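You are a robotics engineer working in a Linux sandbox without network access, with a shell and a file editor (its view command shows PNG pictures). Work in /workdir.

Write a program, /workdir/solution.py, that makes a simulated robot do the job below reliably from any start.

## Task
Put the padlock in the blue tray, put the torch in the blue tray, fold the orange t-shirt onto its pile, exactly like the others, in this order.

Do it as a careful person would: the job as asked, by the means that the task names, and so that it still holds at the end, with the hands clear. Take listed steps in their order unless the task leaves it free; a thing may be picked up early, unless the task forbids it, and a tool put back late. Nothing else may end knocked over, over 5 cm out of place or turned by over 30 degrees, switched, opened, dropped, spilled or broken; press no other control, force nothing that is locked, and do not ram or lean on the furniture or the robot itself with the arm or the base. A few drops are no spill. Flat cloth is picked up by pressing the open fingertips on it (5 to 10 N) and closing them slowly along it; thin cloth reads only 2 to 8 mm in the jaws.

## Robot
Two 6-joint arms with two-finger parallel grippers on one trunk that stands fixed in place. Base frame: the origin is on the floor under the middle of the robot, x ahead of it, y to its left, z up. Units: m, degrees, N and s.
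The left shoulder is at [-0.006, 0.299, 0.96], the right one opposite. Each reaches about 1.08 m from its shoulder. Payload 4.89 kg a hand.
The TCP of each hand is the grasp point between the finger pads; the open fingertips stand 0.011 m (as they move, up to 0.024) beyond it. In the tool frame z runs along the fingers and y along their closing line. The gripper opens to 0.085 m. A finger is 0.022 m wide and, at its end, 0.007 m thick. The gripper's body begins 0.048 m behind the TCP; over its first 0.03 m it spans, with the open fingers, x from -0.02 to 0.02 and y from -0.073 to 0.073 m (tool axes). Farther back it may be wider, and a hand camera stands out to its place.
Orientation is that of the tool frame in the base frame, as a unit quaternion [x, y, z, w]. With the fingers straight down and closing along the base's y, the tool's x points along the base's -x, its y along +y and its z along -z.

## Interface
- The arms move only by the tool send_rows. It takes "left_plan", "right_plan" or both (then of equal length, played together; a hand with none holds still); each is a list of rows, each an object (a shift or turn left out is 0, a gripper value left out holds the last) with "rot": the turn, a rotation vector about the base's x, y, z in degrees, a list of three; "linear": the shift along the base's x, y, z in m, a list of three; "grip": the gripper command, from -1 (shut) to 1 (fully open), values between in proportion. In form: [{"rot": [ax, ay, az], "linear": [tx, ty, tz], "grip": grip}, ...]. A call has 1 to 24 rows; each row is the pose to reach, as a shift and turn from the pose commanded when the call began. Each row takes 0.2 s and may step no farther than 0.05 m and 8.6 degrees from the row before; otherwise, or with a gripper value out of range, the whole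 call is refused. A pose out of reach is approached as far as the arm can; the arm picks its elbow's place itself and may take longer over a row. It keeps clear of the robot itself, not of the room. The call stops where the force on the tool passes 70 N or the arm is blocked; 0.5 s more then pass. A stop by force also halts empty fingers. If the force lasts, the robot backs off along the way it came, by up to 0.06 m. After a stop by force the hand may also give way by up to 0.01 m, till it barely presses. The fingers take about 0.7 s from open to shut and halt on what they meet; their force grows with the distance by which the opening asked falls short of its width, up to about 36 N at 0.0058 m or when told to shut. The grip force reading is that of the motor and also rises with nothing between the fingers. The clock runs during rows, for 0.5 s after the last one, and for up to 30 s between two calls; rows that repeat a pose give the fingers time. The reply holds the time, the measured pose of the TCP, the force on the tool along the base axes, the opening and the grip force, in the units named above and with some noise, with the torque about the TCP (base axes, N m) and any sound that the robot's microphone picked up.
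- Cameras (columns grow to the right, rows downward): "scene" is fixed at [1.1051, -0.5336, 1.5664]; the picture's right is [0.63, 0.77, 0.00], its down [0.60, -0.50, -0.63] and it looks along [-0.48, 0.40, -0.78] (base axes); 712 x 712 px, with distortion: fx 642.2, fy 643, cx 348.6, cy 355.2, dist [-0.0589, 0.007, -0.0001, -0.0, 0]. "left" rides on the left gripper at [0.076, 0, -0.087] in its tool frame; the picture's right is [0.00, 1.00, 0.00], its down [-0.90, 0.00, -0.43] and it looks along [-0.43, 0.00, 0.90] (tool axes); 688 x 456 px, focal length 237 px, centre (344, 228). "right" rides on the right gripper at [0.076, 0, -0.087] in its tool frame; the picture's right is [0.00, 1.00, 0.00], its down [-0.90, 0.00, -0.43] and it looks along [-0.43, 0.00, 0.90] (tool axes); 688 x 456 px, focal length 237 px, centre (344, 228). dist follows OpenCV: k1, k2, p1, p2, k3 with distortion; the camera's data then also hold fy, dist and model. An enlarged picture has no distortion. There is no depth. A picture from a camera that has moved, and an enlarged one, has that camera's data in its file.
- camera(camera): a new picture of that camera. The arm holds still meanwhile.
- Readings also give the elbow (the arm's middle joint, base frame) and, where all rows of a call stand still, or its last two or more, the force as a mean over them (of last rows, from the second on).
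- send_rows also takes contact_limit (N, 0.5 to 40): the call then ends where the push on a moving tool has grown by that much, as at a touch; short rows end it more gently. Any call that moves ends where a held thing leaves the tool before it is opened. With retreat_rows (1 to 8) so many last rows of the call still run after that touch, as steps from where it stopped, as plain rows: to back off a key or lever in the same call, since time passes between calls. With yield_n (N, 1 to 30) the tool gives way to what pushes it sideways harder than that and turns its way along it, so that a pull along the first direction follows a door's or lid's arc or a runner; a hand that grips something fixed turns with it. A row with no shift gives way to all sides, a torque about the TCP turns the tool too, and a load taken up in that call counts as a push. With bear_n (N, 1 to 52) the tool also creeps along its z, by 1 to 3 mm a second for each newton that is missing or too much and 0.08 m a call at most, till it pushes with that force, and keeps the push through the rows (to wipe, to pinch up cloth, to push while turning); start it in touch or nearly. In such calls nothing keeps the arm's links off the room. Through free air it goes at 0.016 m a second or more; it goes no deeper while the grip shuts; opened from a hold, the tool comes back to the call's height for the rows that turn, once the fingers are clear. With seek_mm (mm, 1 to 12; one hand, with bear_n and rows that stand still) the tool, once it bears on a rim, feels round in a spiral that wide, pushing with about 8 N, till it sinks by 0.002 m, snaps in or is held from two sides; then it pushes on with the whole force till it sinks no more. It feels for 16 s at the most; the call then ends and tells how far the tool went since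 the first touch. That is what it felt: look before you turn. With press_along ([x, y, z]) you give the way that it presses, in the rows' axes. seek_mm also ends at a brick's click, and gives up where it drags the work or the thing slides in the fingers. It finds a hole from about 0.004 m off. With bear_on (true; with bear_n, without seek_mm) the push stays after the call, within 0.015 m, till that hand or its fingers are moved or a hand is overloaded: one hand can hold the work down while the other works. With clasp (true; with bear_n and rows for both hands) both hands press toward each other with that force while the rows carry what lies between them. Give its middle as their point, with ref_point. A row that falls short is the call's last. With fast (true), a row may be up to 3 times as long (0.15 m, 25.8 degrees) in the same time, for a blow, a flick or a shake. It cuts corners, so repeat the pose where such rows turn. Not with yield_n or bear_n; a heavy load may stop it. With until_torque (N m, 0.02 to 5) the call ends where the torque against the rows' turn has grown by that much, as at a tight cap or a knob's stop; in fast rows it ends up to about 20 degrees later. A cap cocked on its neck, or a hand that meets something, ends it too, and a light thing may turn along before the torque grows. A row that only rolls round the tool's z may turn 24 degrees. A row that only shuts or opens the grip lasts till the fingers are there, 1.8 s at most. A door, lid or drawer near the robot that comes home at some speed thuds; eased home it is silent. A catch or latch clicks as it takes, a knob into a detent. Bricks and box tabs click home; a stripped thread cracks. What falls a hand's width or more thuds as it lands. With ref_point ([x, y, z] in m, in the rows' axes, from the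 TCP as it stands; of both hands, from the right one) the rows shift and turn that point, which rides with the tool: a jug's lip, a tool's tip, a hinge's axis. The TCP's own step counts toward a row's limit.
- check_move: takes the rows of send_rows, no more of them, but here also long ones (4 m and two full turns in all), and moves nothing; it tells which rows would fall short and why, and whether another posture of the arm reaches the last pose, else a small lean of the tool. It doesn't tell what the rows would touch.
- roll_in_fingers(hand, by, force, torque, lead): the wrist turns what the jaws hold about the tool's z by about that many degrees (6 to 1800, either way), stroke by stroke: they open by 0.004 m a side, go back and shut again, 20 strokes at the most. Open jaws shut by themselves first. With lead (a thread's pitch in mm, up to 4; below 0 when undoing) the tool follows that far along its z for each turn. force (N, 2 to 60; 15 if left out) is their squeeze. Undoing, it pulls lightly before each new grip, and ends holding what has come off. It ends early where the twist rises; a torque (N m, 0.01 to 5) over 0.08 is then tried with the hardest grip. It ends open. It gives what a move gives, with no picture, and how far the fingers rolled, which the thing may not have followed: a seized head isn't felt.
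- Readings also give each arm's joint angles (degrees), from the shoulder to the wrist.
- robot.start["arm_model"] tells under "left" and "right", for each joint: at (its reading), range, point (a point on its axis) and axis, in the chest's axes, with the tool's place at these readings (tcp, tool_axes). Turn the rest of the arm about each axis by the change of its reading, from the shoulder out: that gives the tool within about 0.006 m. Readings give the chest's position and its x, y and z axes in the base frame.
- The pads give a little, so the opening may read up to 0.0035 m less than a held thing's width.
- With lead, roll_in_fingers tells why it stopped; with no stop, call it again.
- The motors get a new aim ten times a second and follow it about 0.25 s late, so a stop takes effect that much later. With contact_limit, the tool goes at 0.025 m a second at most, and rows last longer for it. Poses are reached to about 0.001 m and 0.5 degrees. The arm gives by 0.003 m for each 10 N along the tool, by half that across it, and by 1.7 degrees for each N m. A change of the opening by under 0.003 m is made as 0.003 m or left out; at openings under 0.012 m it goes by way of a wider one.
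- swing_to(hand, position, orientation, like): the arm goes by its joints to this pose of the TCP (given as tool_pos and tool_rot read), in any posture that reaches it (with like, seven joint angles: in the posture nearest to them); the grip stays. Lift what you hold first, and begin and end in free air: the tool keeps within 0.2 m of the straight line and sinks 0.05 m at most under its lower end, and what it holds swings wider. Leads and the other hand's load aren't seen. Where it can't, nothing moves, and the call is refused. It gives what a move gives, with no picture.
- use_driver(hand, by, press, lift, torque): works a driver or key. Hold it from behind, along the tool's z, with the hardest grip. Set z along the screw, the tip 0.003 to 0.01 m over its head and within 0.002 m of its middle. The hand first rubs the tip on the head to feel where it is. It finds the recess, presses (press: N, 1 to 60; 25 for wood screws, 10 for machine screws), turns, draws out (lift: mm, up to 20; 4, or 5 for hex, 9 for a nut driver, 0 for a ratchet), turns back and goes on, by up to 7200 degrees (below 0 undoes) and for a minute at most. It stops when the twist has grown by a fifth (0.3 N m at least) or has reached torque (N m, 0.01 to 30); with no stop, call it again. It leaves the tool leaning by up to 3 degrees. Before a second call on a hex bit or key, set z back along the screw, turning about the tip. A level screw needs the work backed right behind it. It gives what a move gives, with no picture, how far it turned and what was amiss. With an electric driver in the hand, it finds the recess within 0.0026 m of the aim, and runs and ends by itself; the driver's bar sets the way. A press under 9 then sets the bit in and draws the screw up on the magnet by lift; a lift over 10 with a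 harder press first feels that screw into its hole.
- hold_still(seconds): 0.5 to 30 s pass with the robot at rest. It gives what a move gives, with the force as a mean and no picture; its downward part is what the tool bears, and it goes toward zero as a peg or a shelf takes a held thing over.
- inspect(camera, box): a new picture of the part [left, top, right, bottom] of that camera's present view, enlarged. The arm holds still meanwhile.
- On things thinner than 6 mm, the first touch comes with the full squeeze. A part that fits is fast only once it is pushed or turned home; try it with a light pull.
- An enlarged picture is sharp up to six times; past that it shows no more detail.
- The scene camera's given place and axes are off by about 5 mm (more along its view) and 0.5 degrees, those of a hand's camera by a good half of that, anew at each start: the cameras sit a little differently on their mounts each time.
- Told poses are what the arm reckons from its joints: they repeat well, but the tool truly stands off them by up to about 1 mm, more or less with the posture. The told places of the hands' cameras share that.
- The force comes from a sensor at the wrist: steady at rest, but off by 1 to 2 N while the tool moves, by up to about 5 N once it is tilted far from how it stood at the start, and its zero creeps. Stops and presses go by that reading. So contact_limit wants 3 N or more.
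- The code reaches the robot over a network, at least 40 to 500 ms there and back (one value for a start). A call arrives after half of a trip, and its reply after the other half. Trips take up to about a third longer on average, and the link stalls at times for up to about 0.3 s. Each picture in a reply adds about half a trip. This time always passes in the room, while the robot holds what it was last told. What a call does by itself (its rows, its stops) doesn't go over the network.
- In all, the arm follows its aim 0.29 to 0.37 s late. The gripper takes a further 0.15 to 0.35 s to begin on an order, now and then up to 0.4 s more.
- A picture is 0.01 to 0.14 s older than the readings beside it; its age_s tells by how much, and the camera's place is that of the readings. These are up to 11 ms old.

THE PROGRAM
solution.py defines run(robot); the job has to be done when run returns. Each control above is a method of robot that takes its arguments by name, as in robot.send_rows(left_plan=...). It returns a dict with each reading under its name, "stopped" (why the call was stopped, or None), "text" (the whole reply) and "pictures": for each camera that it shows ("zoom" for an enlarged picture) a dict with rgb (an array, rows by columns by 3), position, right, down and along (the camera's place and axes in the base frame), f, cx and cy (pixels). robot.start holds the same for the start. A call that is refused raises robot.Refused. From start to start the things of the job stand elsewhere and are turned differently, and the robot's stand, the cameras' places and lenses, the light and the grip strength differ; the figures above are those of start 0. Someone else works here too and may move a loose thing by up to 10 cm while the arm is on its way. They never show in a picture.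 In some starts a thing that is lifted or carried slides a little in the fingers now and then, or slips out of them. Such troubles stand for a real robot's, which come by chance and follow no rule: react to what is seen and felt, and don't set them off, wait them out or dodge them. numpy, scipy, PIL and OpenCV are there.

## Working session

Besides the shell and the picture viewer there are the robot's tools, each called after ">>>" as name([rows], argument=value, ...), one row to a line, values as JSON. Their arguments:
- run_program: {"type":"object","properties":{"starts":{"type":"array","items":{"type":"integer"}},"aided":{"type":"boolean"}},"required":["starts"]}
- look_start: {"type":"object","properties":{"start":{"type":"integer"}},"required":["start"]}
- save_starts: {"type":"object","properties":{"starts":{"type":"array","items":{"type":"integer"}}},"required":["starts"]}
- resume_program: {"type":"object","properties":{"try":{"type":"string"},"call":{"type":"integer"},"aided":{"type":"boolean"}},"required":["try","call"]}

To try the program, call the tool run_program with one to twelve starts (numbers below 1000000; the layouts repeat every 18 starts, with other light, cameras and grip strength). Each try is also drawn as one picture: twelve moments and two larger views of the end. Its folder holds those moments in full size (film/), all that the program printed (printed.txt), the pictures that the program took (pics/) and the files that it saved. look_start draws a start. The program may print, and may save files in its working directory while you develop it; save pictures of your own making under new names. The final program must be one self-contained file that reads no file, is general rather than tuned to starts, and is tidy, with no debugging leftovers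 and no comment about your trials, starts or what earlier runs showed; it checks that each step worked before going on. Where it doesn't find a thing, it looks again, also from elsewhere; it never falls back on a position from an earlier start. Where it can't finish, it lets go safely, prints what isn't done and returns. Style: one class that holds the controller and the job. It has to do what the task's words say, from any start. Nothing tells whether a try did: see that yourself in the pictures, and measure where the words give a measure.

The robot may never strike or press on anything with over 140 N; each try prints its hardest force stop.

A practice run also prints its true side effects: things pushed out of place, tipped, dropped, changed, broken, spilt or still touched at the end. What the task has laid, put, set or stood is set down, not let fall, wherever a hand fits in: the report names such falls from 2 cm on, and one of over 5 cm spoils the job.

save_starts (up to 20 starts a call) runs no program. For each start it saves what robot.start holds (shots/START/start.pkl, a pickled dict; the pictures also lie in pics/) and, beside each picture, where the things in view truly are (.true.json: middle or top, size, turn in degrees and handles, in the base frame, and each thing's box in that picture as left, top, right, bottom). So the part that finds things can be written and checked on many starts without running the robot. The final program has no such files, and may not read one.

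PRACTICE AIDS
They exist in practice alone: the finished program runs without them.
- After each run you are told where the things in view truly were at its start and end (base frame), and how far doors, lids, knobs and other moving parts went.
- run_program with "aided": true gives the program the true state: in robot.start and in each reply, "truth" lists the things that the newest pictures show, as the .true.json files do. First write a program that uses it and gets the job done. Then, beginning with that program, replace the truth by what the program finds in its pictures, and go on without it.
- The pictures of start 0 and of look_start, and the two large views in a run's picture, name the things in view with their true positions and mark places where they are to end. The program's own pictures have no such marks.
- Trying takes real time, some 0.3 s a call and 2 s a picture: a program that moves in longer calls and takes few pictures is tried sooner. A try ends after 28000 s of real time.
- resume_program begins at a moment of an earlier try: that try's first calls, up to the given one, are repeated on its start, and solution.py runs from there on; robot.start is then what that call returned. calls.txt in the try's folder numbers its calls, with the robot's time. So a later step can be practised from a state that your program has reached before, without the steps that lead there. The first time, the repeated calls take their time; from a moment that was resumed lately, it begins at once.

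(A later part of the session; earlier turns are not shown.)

View /workdir/view/a.png

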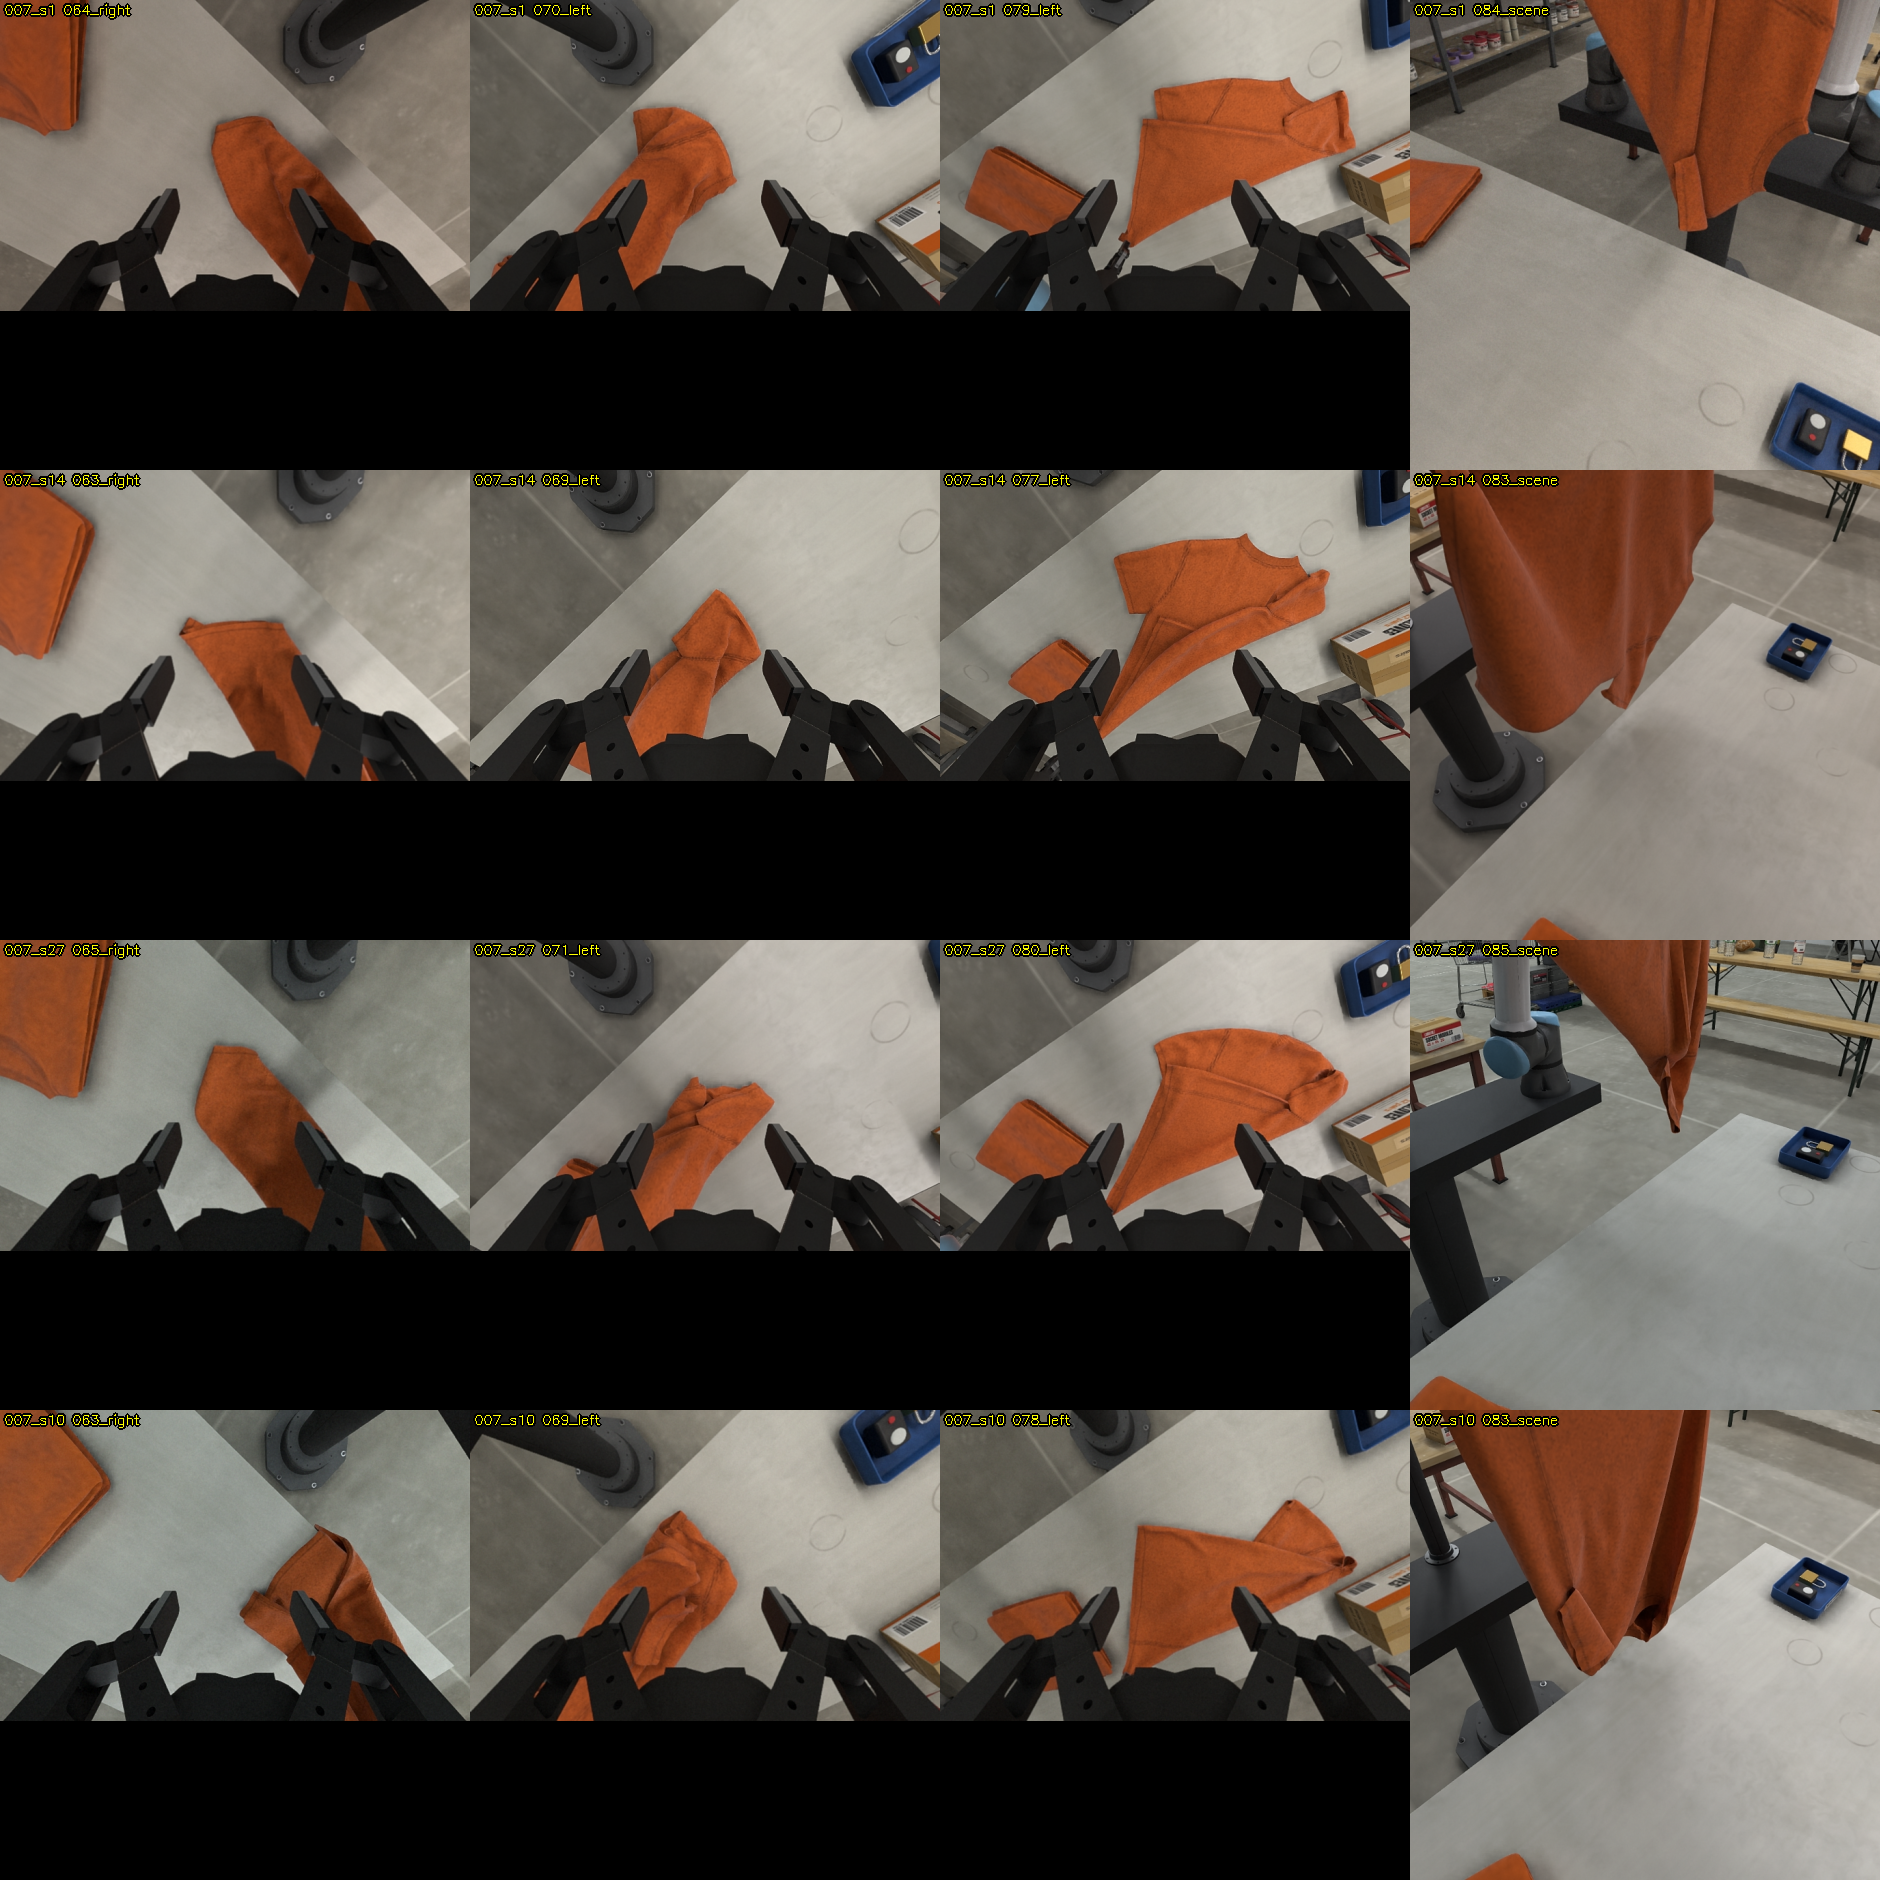

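```bash
cd /workdir && wc -l *.py && cat core.py
```

```text
  724 core.py
   36 dev.py
   42 fake.py
   24 fin.py
   26 geo.py
  148 lib.py
   18 m.py
   10 mont.py
    9 mont2.py
   37 solution.py
   24 t1.py
   12 t2.py
    8 top.py
 1118 total
"""Puts the padlock and the torch in the blue tray, then folds the orange t-shirt onto its pile."""
import cv2
import numpy as np
from scipy import ndimage
from scipy.spatial.transform import Rotation as Rot

HANDS = ("left", "right")
SIDE = {"left": 1, "right": -1}
OTHER = {"left": "right", "right": "left"}
UP = np.array([0.0, 0.0, 1.0])
TABLE = 0.74
OPEN = 0.085
JOINT_LOW = np.array([-165, -90, 8, -60, 14, -170])
JOINT_HIGH = np.array([165, 107, 155, 268, 160, 170])
FINGER_OUTLINE = np.array([(0, 456), (95, 340), (165, 322), (208, 283), (238, 257), (272, 257), (272, 298),
                           (247, 347), (258, 400), (285, 377), (344, 377), (344, 456)])
THINGS = {"padlock": dict(height=0.019, width=0.042, length=0.038, overhang=0.015),
          "torch": dict(height=0.028, width=0.042, length=0.062, overhang=0.0)}
TRAY_RIM, TRAY_FLOOR = 0.035, 0.004
CARRY = 0.046
PILE_LENGTH, PILE_WIDTH, PILE_HEIGHT = 0.35, 0.28, 0.03


class Setback(Exception):
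    """A step did not work out; the caller looks again and starts over."""


# ---------------------------------------------------------------- geometry

def unit(v):
    v = np.asarray(v, float)
    return v / (np.linalg.norm(v) + 1e-12)


def at(p, z):
    return np.array([p[0], p[1], z], float)


def heading(v):
    return np.degrees(np.arctan2(v[1], v[0]))


def toward(angle):
    return np.array([np.cos(np.radians(angle)), np.sin(np.radians(angle)), 0.0])


def wrap(angle, period=360):
    return (angle + period / 2) % period - period / 2


def gap(a, b):
    return float(np.hypot(a[0] - b[0], a[1] - b[1]))


def turned(yaw=0.0, lean=0.0):
    """Fingers down, closing across the heading yaw, their tips leaning toward it."""
    return Rot.from_euler("ZY", [yaw, 180 - lean], degrees=True)


def shoulder(hand):
    return np.array([0.06, 0.42 * SIDE[hand], 0.96])


def joints(hand, position, rotation):
    """The arm's six angles for a tool pose, elbow up, or None beyond its reach."""
    side, axes = SIDE[hand], rotation.as_matrix()
    along = axes[:, 2]
    wrist = position - 0.242 * along - shoulder(hand)
    radius = np.hypot(wrist[0], wrist[1])
    if radius < 0.2:
        return None
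    swing = np.arctan2(wrist[1], wrist[0]) + side * np.arcsin(0.134 / radius)
    outward = np.array([np.cos(swing), np.sin(swing), 0.0])
    sideways = np.array([-outward[1], outward[0], 0.0])
    rise = np.arctan2(along @ outward, -along[2])
    link = outward * np.cos(rise) + UP * np.sin(rise)
    out, up = wrist @ outward - 0.1 * np.cos(rise), wrist[2] - 0.1 * np.sin(rise)
    bend = (out ** 2 + up ** 2 - 0.425 ** 2 - 0.392 ** 2) / (2 * 0.425 * 0.392)
    if abs(bend) > 1:
        return None
    elbow = np.arccos(bend)
    lift = np.arctan2(out, up) - np.arctan2(0.392 * np.sin(elbow), 0.425 + 0.392 * np.cos(elbow))
    roll = np.arctan2(side * (link @ axes[:, 1]) * -1, -link @ axes[:, 0])
    return np.degrees([-side * swing, lift, elbow, rise + lift + elbow, np.arccos(-side * along @ sideways), roll])


def reachable(hand, position, rotation, elbow=8):
    q = joints(hand, position, rotation)
    return q is not None and q[2] > elbow and bool(np.all(q > JOINT_LOW) and np.all(q < JOINT_HIGH))


def attitude(hand, position, rotation):
    """A rotation as the fingers' lean along x and y and their twist, counted within the wrist's range."""
    along = rotation.apply(UP)
    lean = np.degrees(np.arccos(np.clip(-along[2], -1, 1))) * unit(along[:2])
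    upright = Rot.from_rotvec([lean[1], -lean[0], 0], degrees=True).inv() * rotation
    outward = heading(position - shoulder(hand)) + 10 * SIDE[hand]
    return np.array([*lean, outward + wrap(heading(upright.apply([-1.0, 0, 0])) - outward)])


def from_attitude(values):
    values = np.asarray(values, float)
    x, y, twist = np.moveaxis(values, -1, 0)
    return (Rot.from_rotvec(np.stack([y, -x, 0 * x], -1), degrees=True)
            * Rot.from_euler("ZY", np.stack([twist, 0 * twist + 180], -1), degrees=True))


def held(hand, position, twist, least=0.0):
    """The nearest pose with this twist; it leans outward no more than the arm's reach calls for."""
    outward = unit((np.array(position, float) - shoulder(hand))[:2])
    leans = np.arange(least, 80, 4.0)
    rotations = from_attitude(np.column_stack([np.outer(leans, outward), np.full(len(leans), twist)]))
    for short in np.arange(0, 0.5, 0.01):
        place = position - short * at(outward, 0)
        for elbow in (32, 14):
            for index in range(len(leans)):
                if reachable(hand, place, rotations[index], elbow):
                    return place, rotations[index]
    raise Setback("a place is out of reach")


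def span(z):
    """How far from its shoulder's axis a hand can hold cloth at this height."""
    return np.sqrt(1.045 ** 2 - (z - 0.93) ** 2)


def pinch_pose(hand, spot, closing, opening, prefer=0.0, floor=TABLE):
    """The pose with both fingertips on the floor at spot, closing as nearly as may be along that heading."""
    outward = heading(at(spot, 0) - shoulder(hand))
    for swerve in sorted(range(-90, 90, 10), key=abs):
        for yaw in sorted((closing + swerve + 90, closing + swerve - 90), key=lambda a: abs(wrap(a - prefer))):
            for lean in range(0, 45, 4):
                rotation = turned(yaw, lean * np.sign(np.cos(np.radians(yaw - outward))))
                position = tcp_for(at(spot, floor), rotation, opening)
                if (reachable(hand, position, rotation, 20) and reachable(hand, position + 0.06 * UP, rotation, 12)
                        and abs(joints(hand, position, rotation)[5]) < 150):
                    return position, rotation
    raise Setback("a place is out of reach")


def tip_length(opening):
    """How far the fingertips stand beyond the TCP at this opening."""
    return 0.024 - 0.057 + np.sqrt(0.057 ** 2 - (opening / 2 - 0.005) ** 2)


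def tcp_for(spot, rotation, opening):
    """The TCP at which the lowest edge of the fingertips is at spot."""
    along, across = rotation.apply(UP), rotation.apply([1.0, 0.0, 0.0])
    return spot - along * tip_length(opening) + 0.011 * across * np.clip(across[2] * 8, -1, 1)


# ---------------------------------------------------------------- pictures

def project(picture, points):
    rays = points - picture["position"]
    depth = rays @ picture["along"]
    ahead = np.maximum(depth, 1e-3)
    x, y = rays @ picture["right"] / ahead, rays @ picture["down"] / ahead
    if "dist" in picture:
        r2 = np.minimum(x * x + y * y, 3)
        stretch = 1 + picture["dist"][0] * r2 + picture["dist"][1] * r2 ** 2
        x, y = x * stretch, y * stretch
    column = np.where(depth > 1e-3, picture["cx"] + picture["f"] * x - 0.5, -1e4)
    return np.stack([column, picture["cy"] + picture.get("fy", picture["f"]) * y - 0.5], -1)


def plan_view(picture, low, high, cell, z=TABLE):
    """The picture laid on the level z: rows run along x, columns along y, from the corner low."""
    x, y = np.meshgrid(np.arange(low[0], high[0], cell), np.arange(low[1], high[1], cell), indexing="ij")
    pixels = project(picture, np.stack([x, y, np.full_like(x, z)], -1)).astype(np.float32)
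    clear = picture.get("clear", np.ones(picture["rgb"].shape[:2], np.uint8))
    return dict(rgb=cv2.remap(picture["rgb"], pixels, None, cv2.INTER_LINEAR),
                seen=cv2.remap(clear, pixels, None, cv2.INTER_NEAREST) > 0,
                low=np.array(low[:2], float), cell=cell, x=x, y=y)


def channels(view):
    return cv2.split(cv2.GaussianBlur(view["rgb"], (0, 0), 0.8).astype(np.float32))


def colour_mask(view, name):
    r, g, b = channels(view)
    if name == "cloth":
        mask = (r > 1.5 * g) & (r > 1.8 * b) & (r - g > 12) & (g > 0.75 * b)
    elif name == "tray":
        mask = (b > 1.5 * r) & (b > 1.2 * g) & (b - r > 14)
    elif name == "padlock":
        mask = (g > 1.4 * b) & (r > 0.95 * g) & (r < 1.55 * g) & (g - b > 16)
    else:
        plain = view["seen"] & (np.abs(r - b) < 0.25 * g)
        grey = np.percentile(g[plain], 60) if plain.any() else 0
        mask = (g < 0.55 * grey) & (np.abs(r - b) < 8 + 0.25 * g)
    return mask & view["seen"]


def pieces(view, mask, least):
    """The mask's connected parts of at least that area, holes filled, the largest first."""
    outlines = cv2.findContours(mask.astype(np.uint8), cv2.RETR_EXTERNAL, cv2.CHAIN_APPROX_NONE)[0]
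    found = []
    for outline in outlines:
        area = cv2.contourArea(outline) * view["cell"] ** 2
        if area >= least:
            filled = cv2.drawContours(np.zeros(mask.shape, np.uint8), [outline], 0, 1, -1) > 0
            found.append(dict(area=area, mask=filled, outline=view["low"] + outline[:, 0, ::-1] * view["cell"]))
    return sorted(found, key=lambda piece: -piece["area"])


def rectangle(points):
    """The least rectangle round the points: its middle, the heading of its long side, length and width."""
    middle, (first, second), angle = cv2.minAreaRect((points * 1000).astype(np.float32))
    if first < second:
        first, second, angle = second, first, angle + 90
    return dict(middle=np.array(middle) / 1000, yaw=wrap(angle, 180), length=first / 1000, width=second / 1000)


def patch(view, middle, yaw, length, width):
    """The cells of a view that lie in a rectangle."""
    c, s = toward(yaw)[:2]
    dx, dy = view["x"] - middle[0], view["y"] - middle[1]
    return (np.abs(dx * c + dy * s) < length / 2) & (np.abs(dy * c - dx * s) < width / 2)


def grown(mask, cells):
    size = 2 * int(cells) + 1
    return cv2.dilate(mask.astype(np.uint8), cv2.getStructuringElement(cv2.MORPH_ELLIPSE, (size, size))) > 0


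def shrunk(mask, cells):
    return ~grown(~mask, cells)


def find_tray(picture, low, high, cell):
    view = plan_view(picture, low, high, cell, TABLE + TRAY_RIM)
    for piece in pieces(view, shrunk(grown(colour_mask(view, "tray"), 2), 2), 0.012):
        box = rectangle(piece["outline"])
        if 0.155 < box["length"] < 0.21 and 0.115 < box["width"] < 0.17:
            return box
    return None


def refit_tray(picture, tray):
    """The tray's place from a picture that shows only a part of it, or None if it shows too little."""
    view = plan_view(picture, tray["middle"] - 0.24, tray["middle"] + 0.24, 0.002, TABLE + TRAY_RIM)
    blue = colour_mask(view, "tray")
    for piece in pieces(view, blue, 0.002):
        blue |= piece["mask"]
    votes = np.where(blue, 1, -1).astype(np.float32) * view["seen"]
    middle = np.array(votes.shape) // 2
    best = (0.003 / 0.002 ** 2, None)
    for turn in (0, -3, 3, -6, 6, -10, 10, -15, 15, -21, 21, -28, 28):
        shape = patch(view, view["low"] + middle * 0.002, tray["yaw"] + turn, 0.17, 0.13)
        shape = shape[middle[0] - 55:middle[0] + 56, middle[1] - 55:middle[1] + 56]
        score = cv2.matchTemplate(votes, shape.astype(np.float32), cv2.TM_CCORR)
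        rows, columns = np.indices(score.shape) + 55
        score -= 2 * np.hypot(rows - middle[0], columns - middle[1]) + 6 * abs(turn)
        index = np.unravel_index(np.argmax(score), score.shape)
        if score[index] > best[0]:
            best = (score[index], dict(tray, middle=view["low"] + (np.array(index) + 55) * 0.002, yaw=tray["yaw"] + turn))
    return best[1]


def find_thing(picture, name, low, high, cell):
    """The padlock's body or the torch: its middle and the heading of its length."""
    size = THINGS[name]
    view = plan_view(picture, low, high, cell, TABLE + size["height"] - 0.002)
    r, g, b = channels(view)
    mask = colour_mask(view, name)
    if name == "torch":
        mask &= ~grown(colour_mask(view, "tray"), 1)
    mask = shrunk(grown(mask, 0.003 / cell), 0.003 / cell)
    best = None
    for piece in pieces(view, mask, 0.3 * size["width"] * size["length"]):
        box = rectangle(piece["outline"])
        box["misfit"] = (abs(box["length"] - max(size["length"], size["width"]))
                         + abs(box["width"] - min(size["length"], size["width"])))
        inside = np.all(box["middle"] > view["low"] + 0.03) and np.all(box["middle"] < np.array(high) - 0.03)
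        if box["misfit"] > 0.05 or not inside or (grown(piece["mask"], 2) & ~view["seen"]).any():
            continue
        if name == "torch":
            top = patch(view, box["middle"], box["yaw"], 0.8 * box["length"], 0.7 * box["width"])
            lens = top & (np.minimum(r, b) > 2 * np.percentile(g[top], 25) + 10)
            if lens.sum() * cell ** 2 < 0.00012:
                box["misfit"] += 0.03
        if box["misfit"] < (0.05 if best is None else best["misfit"]):
            best = box
    if best is not None and name == "padlock":
        brass = grown(mask, 0.003 / cell)
        edges = np.hypot(cv2.Sobel(r, -1, 1, 0), cv2.Sobel(r, -1, 0, 1)) * ~brass
        best["yaw"] = max((best["yaw"] + turn for turn in (0, 90, 180, 270)), key=lambda yaw: np.percentile(edges[
            patch(view, best["middle"] + 0.036 * toward(yaw)[:2], yaw, 0.022, 0.034)], 60))
    return best


def find_pile(picture, low, high, cell):
    """The folded pile: the place where a rectangle of its size covers smooth cloth and has bare table round it."""
    view = plan_view(picture, low, high, cell, TABLE + PILE_HEIGHT)
    cloth = colour_mask(view, "cloth")
    shade = np.log(channels(view)[0] + 10)
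    rough = cv2.blur(np.abs(shade - cv2.blur(shade, (5, 5))) * shrunk(cloth, 3), (5, 5)) > 0.02
    inner = np.where(cloth, np.where(rough, -0.5, 1), -1).astype(np.float32) * view["seen"]
    outer = (view["seen"] & ~cloth).astype(np.float32)
    reach = int(0.27 / cell)
    inner, outer = (cv2.copyMakeBorder(votes, *[reach] * 4, cv2.BORDER_CONSTANT) for votes in (inner, outer))
    steps = np.arange(-reach, reach + 1) * cell
    stencil = dict(zip("xy", np.meshgrid(steps, steps, indexing="ij")))
    best = (0.7 * PILE_LENGTH * PILE_WIDTH / cell ** 2, None)
    for yaw in range(-90, 90, 5):
        body = patch(stencil, (0, 0), yaw, PILE_LENGTH, PILE_WIDTH)
        rim = patch(stencil, (0, 0), yaw, PILE_LENGTH + 0.06, PILE_WIDTH + 0.06) & ~body
        score = (cv2.matchTemplate(inner, body.astype(np.float32), cv2.TM_CCORR)
                 + cv2.matchTemplate(outer, rim.astype(np.float32), cv2.TM_CCORR) / 2)
        index = np.unravel_index(np.argmax(score), score.shape)
        if score[index] > best[0]:
            best = (score[index], dict(middle=view["low"] + np.array(index) * cell, yaw=float(yaw),
                                       length=PILE_LENGTH, width=PILE_WIDTH))
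    return best[1]


def corners(box):
    along, across = toward(box["yaw"])[:2] * box["length"] / 2, toward(box["yaw"] + 90)[:2] * box["width"] / 2
    return box["middle"] + np.array([along + across, along - across, -along - across, -along + across])


def find_near_edge(views):
    """The x of the table's edge on the robot's side: the nearest long straight step in brightness."""
< truncated lines 341-492 >
...e, low, high, 0.002)
            if found:
                return found
        for hand, y in (("left", 0.3), ("left", 0.6), ("left", 0.0), ("right", -0.3), ("right", -0.7)):
            self.travel(**{hand: self.viewpoint(hand, (self.edge + 0.2, y), 0.45), OTHER[hand]: self.park(OTHER[hand])})
            found = finder(self.picture(hand), low, high, 0.002) or finder(self.picture("scene"), low, high, 0.002)
            if found:
                return found
        return None

    def look_closely(self, hand, finder, rough, height):
        """Looks from straight above, again while the thing is not under the camera."""
        for _ in range(3):
            self.travel(**{hand: self.viewpoint(hand, rough["middle"], height)})
            found = finder(self.picture(hand), rough["middle"] - 0.22, rough["middle"] + 0.22, 0.001)
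            if found is None:
                raise Setback("lost sight of it")
            if gap(found["middle"], rough["middle"]) < 0.03:
                break
            rough = found
        return found

    def carry_plan(self, hand, thing, spot, yaw):
        """The tool's rotations for taking a thing and for setting it down level, its length along yaw."""
        best = None
        for lean in (0, 8, -8, 16, -16, 24, -24, 32, -32):
            for take in (thing["yaw"], thing["yaw"] + 180):
                for put in (yaw, yaw + 180):
                    poses = [(at(place, TABLE + rise), turned(angle, lean))
                             for place, angle in ((thing["middle"], take), (spot, put)) for rise in (0.02, 0.12)]
                    if all(reachable(hand, *pose, 20) for pose in poses):
                        cost = 8 * abs(lean) + sum(abs(joints(hand, *pose)[5]) for pose in poses) / 8
                        if best is None or cost < best[0]:
                            best = (cost, poses[0][1], poses[2][1])
        if best is None:
            raise Setback("out of reach")
        return best[1:]

    def in_tray(self, thing):
        offset = thing["middle"] - self.tray["middle"]
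        return (abs(offset @ toward(self.tray["yaw"])[:2]) < 0.066
                and abs(offset @ toward(self.tray["yaw"] + 90)[:2]) < 0.046)

    def tray_spot(self, end):
        along = toward(90 + wrap(self.tray["yaw"] - 90, 180))[:2]
        return self.tray["middle"] + 0.033 * end * along

    def put_in_tray(self, name, end, pictures):
        def finder(picture, low, high, cell):
            return find_thing(picture, name, low, high, cell)

        thing, tray = self.search(finder, pictures), self.search(find_tray, pictures)
        if thing is None or tray is None:
            raise Setback(f"the {name} or the tray is not to be seen")
        hand = self.nearer_hand((thing["middle"] + tray["middle"]) / 2)
        if self.position(OTHER[hand])[1] * SIDE[hand] > -0.4:
            self.travel(**{OTHER[hand]: self.park(OTHER[hand])})
        self.tray = self.look_closely(hand, find_tray, tray, 0.3)
        thing = self.look_closely(hand, finder, thing, 0.24)
        if self.in_tray(thing):
            return
        take, put = self.carry_plan(hand, thing, self.tray_spot(end), self.tray["yaw"] + 90)
        self.pick_up(hand, name, thing, take, finder)
        self.set_down(hand, name, end, put, (put * take.inv()).apply(toward(thing["yaw"]))[:2])
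        self.travel(**{hand: self.viewpoint(hand, self.tray["middle"], 0.3)})
        picture = self.picture(hand)
        self.tray = refit_tray(picture, self.tray) or self.tray
        thing = finder(picture, self.tray["middle"] - 0.2, self.tray["middle"] + 0.2, 0.001)
        if thing is None or not self.in_tray(thing):
            raise Setback(f"the {name} is not in the tray")

    def grasp_point(self, name, place, rotation, floor):
        """The TCP for holding a thing that lies at place, with the fingertips just clear of its floor."""
        along = rotation.apply(UP)
        height = tcp_for(at(place, floor + 0.004), rotation, THINGS[name]["width"])[2]
        middle = at(place, floor + THINGS[name]["height"] / 2 + 0.002)
        return middle + along * (height - middle[2]) / along[2]

    def pick_up(self, hand, name, thing, take, finder):
        width = THINGS[name]["width"]
        grasp = self.grasp_point(name, thing["middle"], take, TABLE)
        self.travel(**{hand: (grasp + 0.07 * UP, take, OPEN)})
        again = finder(self.picture(hand), thing["middle"] - 0.15, thing["middle"] + 0.15, 0.001)
        if again is None or gap(again["middle"], thing["middle"]) > 0.012:
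            raise Setback(f"the {name} has been moved")
        self.move(**{hand: [(grasp + 0.05 * UP, take, width + 0.022), (grasp + 0.032 * UP, take)]}, rest=1)
        touched = self.move(**{hand: (grasp, take)}, contact_limit=6)
        if not touched:
            self.grip(hand, 0)
        if touched or abs(self.opening(hand) - width) > 0.007:
            self.move(**{hand: [(None, None, width + 0.022), (grasp + 0.1 * UP, take)]})
            raise Setback(f"the {name} did not come between the jaws")
        self.carry(hand, name, [(grasp + 0.02 * UP, take), (grasp + CARRY * UP, take)])

    def set_down(self, hand, name, end, put, pointing):
        """Carries the thing just over the tray's rim, checks where the tray is now, and lowers it to a touch."""
        for _ in range(4):
            place = self.tray_spot(end) - THINGS[name]["overhang"] * pointing
            goal = self.grasp_point(name, place, put, TABLE + TRAY_FLOOR)
            self.carry(hand, name, (goal + (CARRY - TRAY_FLOOR) * UP, put))
            tray = refit_tray(self.picture(hand), self.tray) or self.tray_from_afar(OTHER[hand])
            if gap(tray["middle"], self.tray["middle"]) < 0.008 and abs(wrap(tray["yaw"] - self.tray["yaw"], 180)) < 5:
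                break
            twist = Rot.from_euler("z", wrap(tray["yaw"] - self.tray["yaw"], 180), degrees=True)
            put, pointing, self.tray = twist * put, twist.apply(at(pointing, 0))[:2], tray
        self.move(**{hand: (goal - 0.004 * UP, put)}, contact_limit=5)
        if self.opening(hand) > 0.02 and self.position(hand)[2] > goal[2] + 0.018:
            self.move(**{hand: (self.position(hand) + 0.006 * UP,)})
            inward = unit(at(self.tray["middle"] - place, 0))
            self.move(**{hand: (self.position(hand) + 0.012 * inward,)})
            self.move(**{hand: (goal + 0.012 * inward - 0.004 * UP, put)}, contact_limit=5)
        here = self.position(hand)
        self.move(**{hand: [(None, None, THINGS[name]["width"] + 0.012), (), (here + 0.02 * UP,), (here + 0.1 * UP,)]})

    def tray_from_afar(self, hand):
        tray = find_tray(self.picture("scene"), self.tray["middle"] - 0.3, self.tray["middle"] + 0.3, 0.002)
        return tray or self.tray

    def carry(self, hand, name, way):
        self.move(**{hand: way})
        if self.now["stopped"] or self.opening(hand) < THINGS[name]["width"] - 0.01:
            if self.opening(hand) > THINGS[name]["width"] - 0.01:
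                self.move(**{hand: (self.position(hand) - CARRY * UP,)}, contact_limit=5)
            self.move(**{hand: [(None, None, THINGS[name]["width"] + 0.015), (self.position(hand) + 0.1 * UP,)]})
            raise Setback(f"the {name} slipped out of the jaws")

    # ------------------------------------------------------------ cloth

    def cloth_view(self, picture, cell=0.003, z=TABLE + 0.004):
        """A plan of the table with the shirt's mask; the pile's place is left out."""
        view = plan_view(picture, (self.edge - 0.2, self.pile["middle"][1] - 0.1), (self.edge + 0.8, self.tray["middle"][1] + 0.4), cell, z)
        camera = picture["position"]
        raised = camera[:2] + (corners(self.pile) - camera[:2]) * (camera[2] - z) / (camera[2] - TABLE - PILE_HEIGHT)
        hull = cv2.convexHull(((np.vstack([raised, corners(self.pile)]) - view["low"]) / cell)[:, ::-1].astype(np.int32))
        view["pile"] = grown(cv2.fillConvexPoly(np.zeros(view["seen"].shape, np.uint8), hull, 1), 0.018 / cell)
        cloth = colour_mask(view, "cloth") & ~view["pile"]
        found = pieces(view, grown(shrunk(cloth, 1), 1), 0.004)
        view["shirt"] = found[0] if found else None
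        return view

    def slide_tray(self, shift):
        """Takes the tray by the rim at its left end and slides it over the table."""
        along = toward(90 + wrap(self.tray["yaw"] - 90, 180))
        rim = at(self.tray["middle"], TABLE + TRAY_RIM + 0.011) + 0.083 * along
        goal = rim + at(shift, 0)
        rotation = next(turned(heading(along) - 90, lean) for lean in range(0, 44, 4)
                        if all(reachable("left", place + rise * UP, turned(heading(along) - 90, lean), 20)
                               for place in (rim, goal) for rise in (0, 0.06)))
        self.travel(left=[(rim + 0.06 * UP, rotation, 0.03), (), ()])
        self.move(left=[(rim + 0.02 * UP,), (rim,), (None, None, 0)])
        self.move(0.03, left=[(goal,), (), (None, None, 0.03), (goal + 0.06 * UP,)])
        self.travel(left=self.viewpoint("left", goal[:2] - 0.083 * along[:2], 0.3))
        guess = dict(self.tray, middle=self.tray["middle"] + shift)
        self.tray = refit_tray(self.picture("left"), guess) or guess

    def make_room(self):
        """Slides the tray toward the table's end and lays out the place for folding."""
        self.low = corners(self.pile)[:, 1].max()
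        ys = corners(self.tray)[:, 1]
        shift = min(max(0.5, self.low + 0.95) - ys.min(), self.end - 0.02 - ys.max())
        if shift > 0.03:
            self.slide_tray(np.array([0, shift]))
        self.high = corners(self.tray)[:, 1].min()
        self.centre = min(max(0.0, self.low + 0.39), self.high - 0.41)

    def holds_cloth(self, hand):
        return 0.0008 < self.opening(hand) < 0.02

    def haul(self, holding, step=0.075, **ways):
        """Moves with cloth in these hands."""
        if self.move(step, **ways) or not all(map(self.holds_cloth, holding)):
            raise Setback("the shirt slipped out of the jaws")

    def pinch(self, opening=0.045, press=0.0, **grasps):
        """Presses the open fingertips on the cloth at these poses and shuts them."""
        rise = tip_length(0) - tip_length(opening)
        self.move(0.1, **{hand: [(position + 0.05 * UP, rotation, opening), (position + 0.02 * UP,), (position + 0.005 * UP,),
                                 (position - press * UP,), (), (position + (rise - press) * UP, None, 0), (), (), (), ()]
                          for hand, (position, rotation) in grasps.items()})
        if not all(map(self.holds_cloth, grasps)):
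            raise Setback("a pinch missed the shirt")

    def pinch_tip(self, hand, view, direction):
        """Pinches the point of the shirt that lies farthest in this direction."""
        if view["shirt"] is None:
            raise Setback("the shirt is not to be seen")
        outline = view["shirt"]["outline"]
        tip = outline[np.argmax(outline @ direction[:2])]
        near = view["shirt"]["mask"] & (np.hypot(view["x"] - tip[0], view["y"] - tip[1]) < 0.06)
        inward = unit([view["x"][near].mean() - tip[0], view["y"][near].mean() - tip[1]])
        self.pinch(**{hand: pinch_pose(hand, tip + 0.022 * inward, heading(inward) + 90, 0.045)})
        return tip

    def take_heap(self, hand):
        self.travel(**{hand: self.viewpoint(hand, (self.edge + 0.25, (self.low + self.high) / 2 - 0.1), 0.5),
                       OTHER[hand]: self.park(OTHER[hand])})
        view = self.cloth_view(self.picture(hand), z=TABLE + 0.07)
        mask = view["shirt"]["mask"]
        position, rotation = pinch_pose(hand, (view["x"][mask].mean(), view["y"][mask].mean()), 90, 0.06, floor=TABLE + 0.075)
        self.move(0.1, **{hand: [(position + 0.09 * UP, rotation, 0.06), (position + 0.045 * UP,), (position + 0.015 * UP,),
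                                 (position,), (position + 0.002 * UP, None, 0), (), (), (), ()]})

    def take_lowest(self, hand, length):
        """Lets the shirt hang from this hand, trails its lowest end on the table and takes that with the other."""
        side, other = SIDE[hand], OTHER[hand]
        x = self.edge + 0.1
        farthest = 0.42 - np.sqrt(0.8 ** 2 - (x - 0.06) ** 2)
        top = np.array([x, side * max(side * self.centre - 0.15, farthest), 1.56])
        z = TABLE + length - 0.24

        def fits(place):
            return self.low - 0.1 < place[1] < self.high - 0.14 and gap(place, shoulder(hand)) < span(z) - 0.02

        options = [(far, angle) for far in np.arange(0.15, 0.46, 0.02) for angle in range(0, 80, 5)
                   if fits(top + far * toward(side * angle))]
        far, angle = max(options, key=lambda option: option[0] + 0.002 * option[1], default=(0.15, 0))
        direction = toward(side * angle)
        here = self.position(hand)
        way = [here + 0.06 * UP, at(here * 0.3 + top * 0.7, 1.1), top, top,
               at(top + 0.12 * far * direction, TABLE + length + 0.04), at(top + 0.8 * far * direction, z), at(top + far * direction, z)]
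        twists = np.interp(range(7), (0, 2), (self.twist(hand), heading(top - shoulder(hand))))
        away = (np.array([0.55, top[1] - 0.48 * side, 1.15]), turned(40 * side, 10))
        self.haul([hand], 0.085, **{hand: [held(hand, place, twist) for place, twist in zip(way, twists)],
                                    other: [(None, None, OPEN), away, (), (), (), (),
                                            self.viewpoint(other, top - 0.02 * direction, 0.36, 40 * side)]}, rest=1)
        self.pinch_tip(other, self.cloth_view(self.picture(other)), -direction)

    def pair(self, x, z, width, y=None, skew=0.0, tilt=0.0):
        """Poses for both hands side by side; skew and tilt put the left one farther out and higher."""
        y = self.centre if y is None else y
        half = np.sqrt(width ** 2 - skew ** 2 - tilt ** 2) / 2
        return {hand: held(hand, np.array([x + side * skew / 2, y + side * half, z + side * tilt / 2]), -25 * side)
                for hand, side in SIDE.items()}

    def haul_pair(self, *pairs, step=0.075, rest=0):
        self.haul(HANDS, step, rest=rest, **{hand: [pair[hand] for pair in pairs] for hand in HANDS})

    def stretch(self, most):
        """Draws the hands apart till the cloth between them is taut, and returns its length."""
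        line = self.position("left") - self.position("right")
        extra = unit(line) * (most - np.linalg.norm(line)) / 2
        self.move(**{hand: (self.position(hand) + side * extra,) for hand, side in SIDE.items()}, contact_limit=3)
        if not all(map(self.holds_cloth, HANDS)):
            raise Setback("the shirt slipped out of the jaws")
        return np.linalg.norm(self.position("left") - self.position("right"))

    def raised(self, rise):
        return {hand: held(hand, self.position(hand) + rise * UP, self.twist(hand)) for hand in HANDS}
```

```bash
cd /workdir && cat solution.py dev.py fin.py m.py && ls runs | tail -20
```

```text
import sys; sys.path.insert(0,'/workdir')
from dev import *
class X(Dev,Job):
    def rigid(x):
        pics=x.survey(); x.pile=find_pile(pics['right'],(0.4,-1.25),(1.25,0.2),0.005); left=pics['left']; pics=list(pics.values())
        for name,end in (('padlock',1),('torch',-1)):
            for k in range(5):
                try: x.put_in_tray(name,end,pics if k==0 else ()); break
                except Setback as e: x.say('SETBACK',e)
        x.end=find_left_end(left,x.edge,x.tray)
    def cloth(x):
        var=x.no//18
        x.take_heap('right')
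        x.take_lowest('right',.52); x.take_lowest('left',.72); x.take_lowest('right',.76)
        e=x.edge
        x.haul_pair(x.raised(.05),x.pair(e+.03,1.3,.64),rest=1)
        D=x.stretch(.84); x.say('DIAG',D); D-=.02
        xe=min(e+.5,.99); h=max(.1,(.48-(xe-e-.08))/.75)
        x.haul_pair(x.pair(e-.02,1.2,D),x.pair(xe,TABLE+h,D))
        p=x.position('left')
        x.move(.1,left=[held('left',at(p-[0,.03,0],.81),-25),(None,None,OPEN),held('left',at(p,1.0),-25),x.viewpoint('left',(e+.17,x.centre),.45,-30)])
        v=x.cloth_view(x.picture('left'))
        x.say('S2',x.pinch_tip('left',v,unit([-1,.5 if var%2 else -.1])))
        x.haul_pair(x.raised(.05),x.pair(e+.1,1.2,.42),x.pair(e+.0,1.45,.42),rest=1)
        D=x.stretch(.76); x.say('SIDE',D); D-=.015
        t=np.clip((.6-D)*1.2,0,.1) if .48<D<.64 else 0
        if var>=2: t*=.4
        x.picture('scene')
        xe=min(e+.52,1.0)
        x.haul_pair(x.pair(e-.07,1.36,D,tilt=t),x.pair(e-.05,1.15,D,tilt=t),x.pair(e+.12,.95,D,tilt=t*.7,skew=t*.7),x.pair(xe-.08,.83,D,skew=t),x.pair(xe,.79,D,skew=t),rest=1)
        c=x.centre
        x.move(.1,**{h:[(None,None,OPEN),held(h,x.position(h)+.1*UP,x.twist(h)),x.viewpoint(h,(e+.25,c+.2*s),.5)] for h,s in SIDE.items()})
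        x.picture('left'); x.picture('right')
def run(robot):
    x=X(robot); x.rigid(); x.make_room(); x.say('yc',x.centre,'edge',x.edge,x.low,x.high)
    try: x.cloth()
    except Setback as e: x.say('SETBACK',e); print(e); x.picture('scene')
import sys, os, re, time, traceback, pickle
from core import *
import core
class Dev:
    """mixin: logging to log.txt, truth"""
    def __init__(s, robot):
        s.t0=time.time(); s.f=open('log.txt','w'); s.truth={}; s.npic=0
        m=re.search(r'start(\d+)',os.getcwd()); s.no=int(m.group(1)) if m else -1
        s.note(robot.start)
        for name in ('camera','inspect'):
            pass
        super().__init__(robot)
    def say(s,*a): print(*a,file=s.f,flush=True)
    def note(s,o):
        for t in o.get('truth') or []: s.truth[t['name']]=t
    def where(s):
        return '<'.join([f.name for f in traceback.extract_stack()[:-2] if f.name not in('send','play','move','travel','run','<module>','grip','picture') and ('core' in f.filename or 'solution' in f.filename)][::-1][:3])
    def send(s,**plan):
        r=super().send(**plan); o=s.now; s.note(o)
        hs=[h for h in HANDS if h+'_plan' in plan]
        s.say(f"[{time.time()-s.t0:5.0f}] t={o['time_s']} {s.where()} n={len(plan[hs[0]+'_plan'])}"+''.join(f" | {h[0]} {np.round(s.position(h),3).tolist()} F{np.round(s.force(h),1).tolist()} w{s.opening(h)*1000:.1f}" for h in hs))
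        extra=[l for l in o['text'].split('\n') if not re.match(r'(time_s|left_|right_|chest|(left|right) joints allow|stops so far)',l)]
        if extra: s.say('     !!',extra)
        return r
    def picture(s,c):
        cam=s.robot.camera
        class R:
            def camera(_,camera):
                o=cam(camera=camera); s.note(o); return o
        rb=s.robot; s.robot=R()
        try: p=super().picture(c)
        finally: s.robot=rb
        t=s.truth.get('orange t-shirt'); s.npic+=1
        last=sorted(f for f in os.listdir('pics') if f.endswith('.png'))[-1]
        s.say('   pic',last,s.where(),*([t.get('own_corners'),t.get('neck'),t.get('lies_open')] if t else []))
        return p
"""plan-view montage of the last pictures: fin.py run name starts..."""
import sys,glob; from t1 import *
from PIL import Image
def plan(files,low=(.3,-.75),high=(1.25,.75),cell=.003):
    acc=None
    for f in files:
        p=lp(f); v=plan_view(p,low,high,cell)
        d=np.hypot(v['x']-p['position'][0],v['y']-p['position'][1]); d[~v['seen']]=9
        if acc is None: acc,best=v['rgb'].copy(),d
        else: m=d<best; acc[m]=v['rgb'][m]; best=np.minimum(best,d)
    acc[best>8]=0
    return acc[::-1,::-1].copy()
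def sheet(ims,cols,name):
    H=max(i.shape[0] for i in ims); W=max(i.shape[1] for i in ims)
    ims=[np.pad(i,((0,H-i.shape[0]+3),(0,W-i.shape[1]+3),(0,0))) for i in ims]; ims+=[0*ims[0]]*(-len(ims)%cols)
    Image.fromarray(np.vstack([np.hstack(ims[i:i+cols]) for i in range(0,len(ims),cols)])).save(f'/workdir/view/{name}.png')
def tag(im,t): cv2.putText(im,t,(4,16),0,.55,(0,0,0),3); cv2.putText(im,t,(4,16),0,.55,(255,255,0),1); return im
if __name__=='__main__':
    ims=[]
    for s in sys.argv[3:]:
        fs=[f for f in sorted(glob.glob(f'runs/{sys.argv[1]}_start{s}/pics/*.png')) if 'scene' not in f][-2:]
        c=np.mean([lp(f)['position'][1] for f in fs])
        ims.append(tag(plan(fs,(.35,c-.55),(1.15,c+.55),.0022),s))
    sheet(ims,3,sys.argv[2])
import sys, glob, os, numpy as np, cv2
from PIL import Image
# usage: m.py out cols width files...
out,cols,w=sys.argv[1],int(sys.argv[2]),int(sys.argv[3])
ims=[]
for f in sys.argv[4:]:
    im=np.array(Image.open(f).convert('RGB')); h=int(im.shape[0]*w/im.shape[1])
    im=cv2.resize(im,(w,h),interpolation=cv2.INTER_AREA)
    parts=f.split('/'); tag=parts[-1][:-4]
    run=[p for p in parts if 'start' in p]
    if run: tag=run[0].replace('start','s')+' '+tag
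    cv2.putText(im,tag,(4,14),0,.45,(0,0,0),3); cv2.putText(im,tag,(4,14),0,.45,(255,255,0),1); ims.append(im)
rows=[]
for i in range(0,len(ims),cols):
    r=ims[i:i+cols]; H=max(x.shape[0] for x in r)
    r=[np.pad(x,((0,H-x.shape[0]),(0,0),(0,0))) for x in r]
    r=np.hstack(r); rows.append(np.pad(r,((0,0),(0,cols*w-r.shape[1]),(0,0))))
Image.fromarray(np.vstack(rows)).save('/workdir/view/'+out+'.png')
006_start33
006_start48
006_start52
006_start53
006_start56
006_start6
006_start61
006_start7
007_start0
007_start1
007_start10
007_start14
007_start20
007_start22
007_start27
007_start35
007_start49
007_start52
007_start59
007_start62
```

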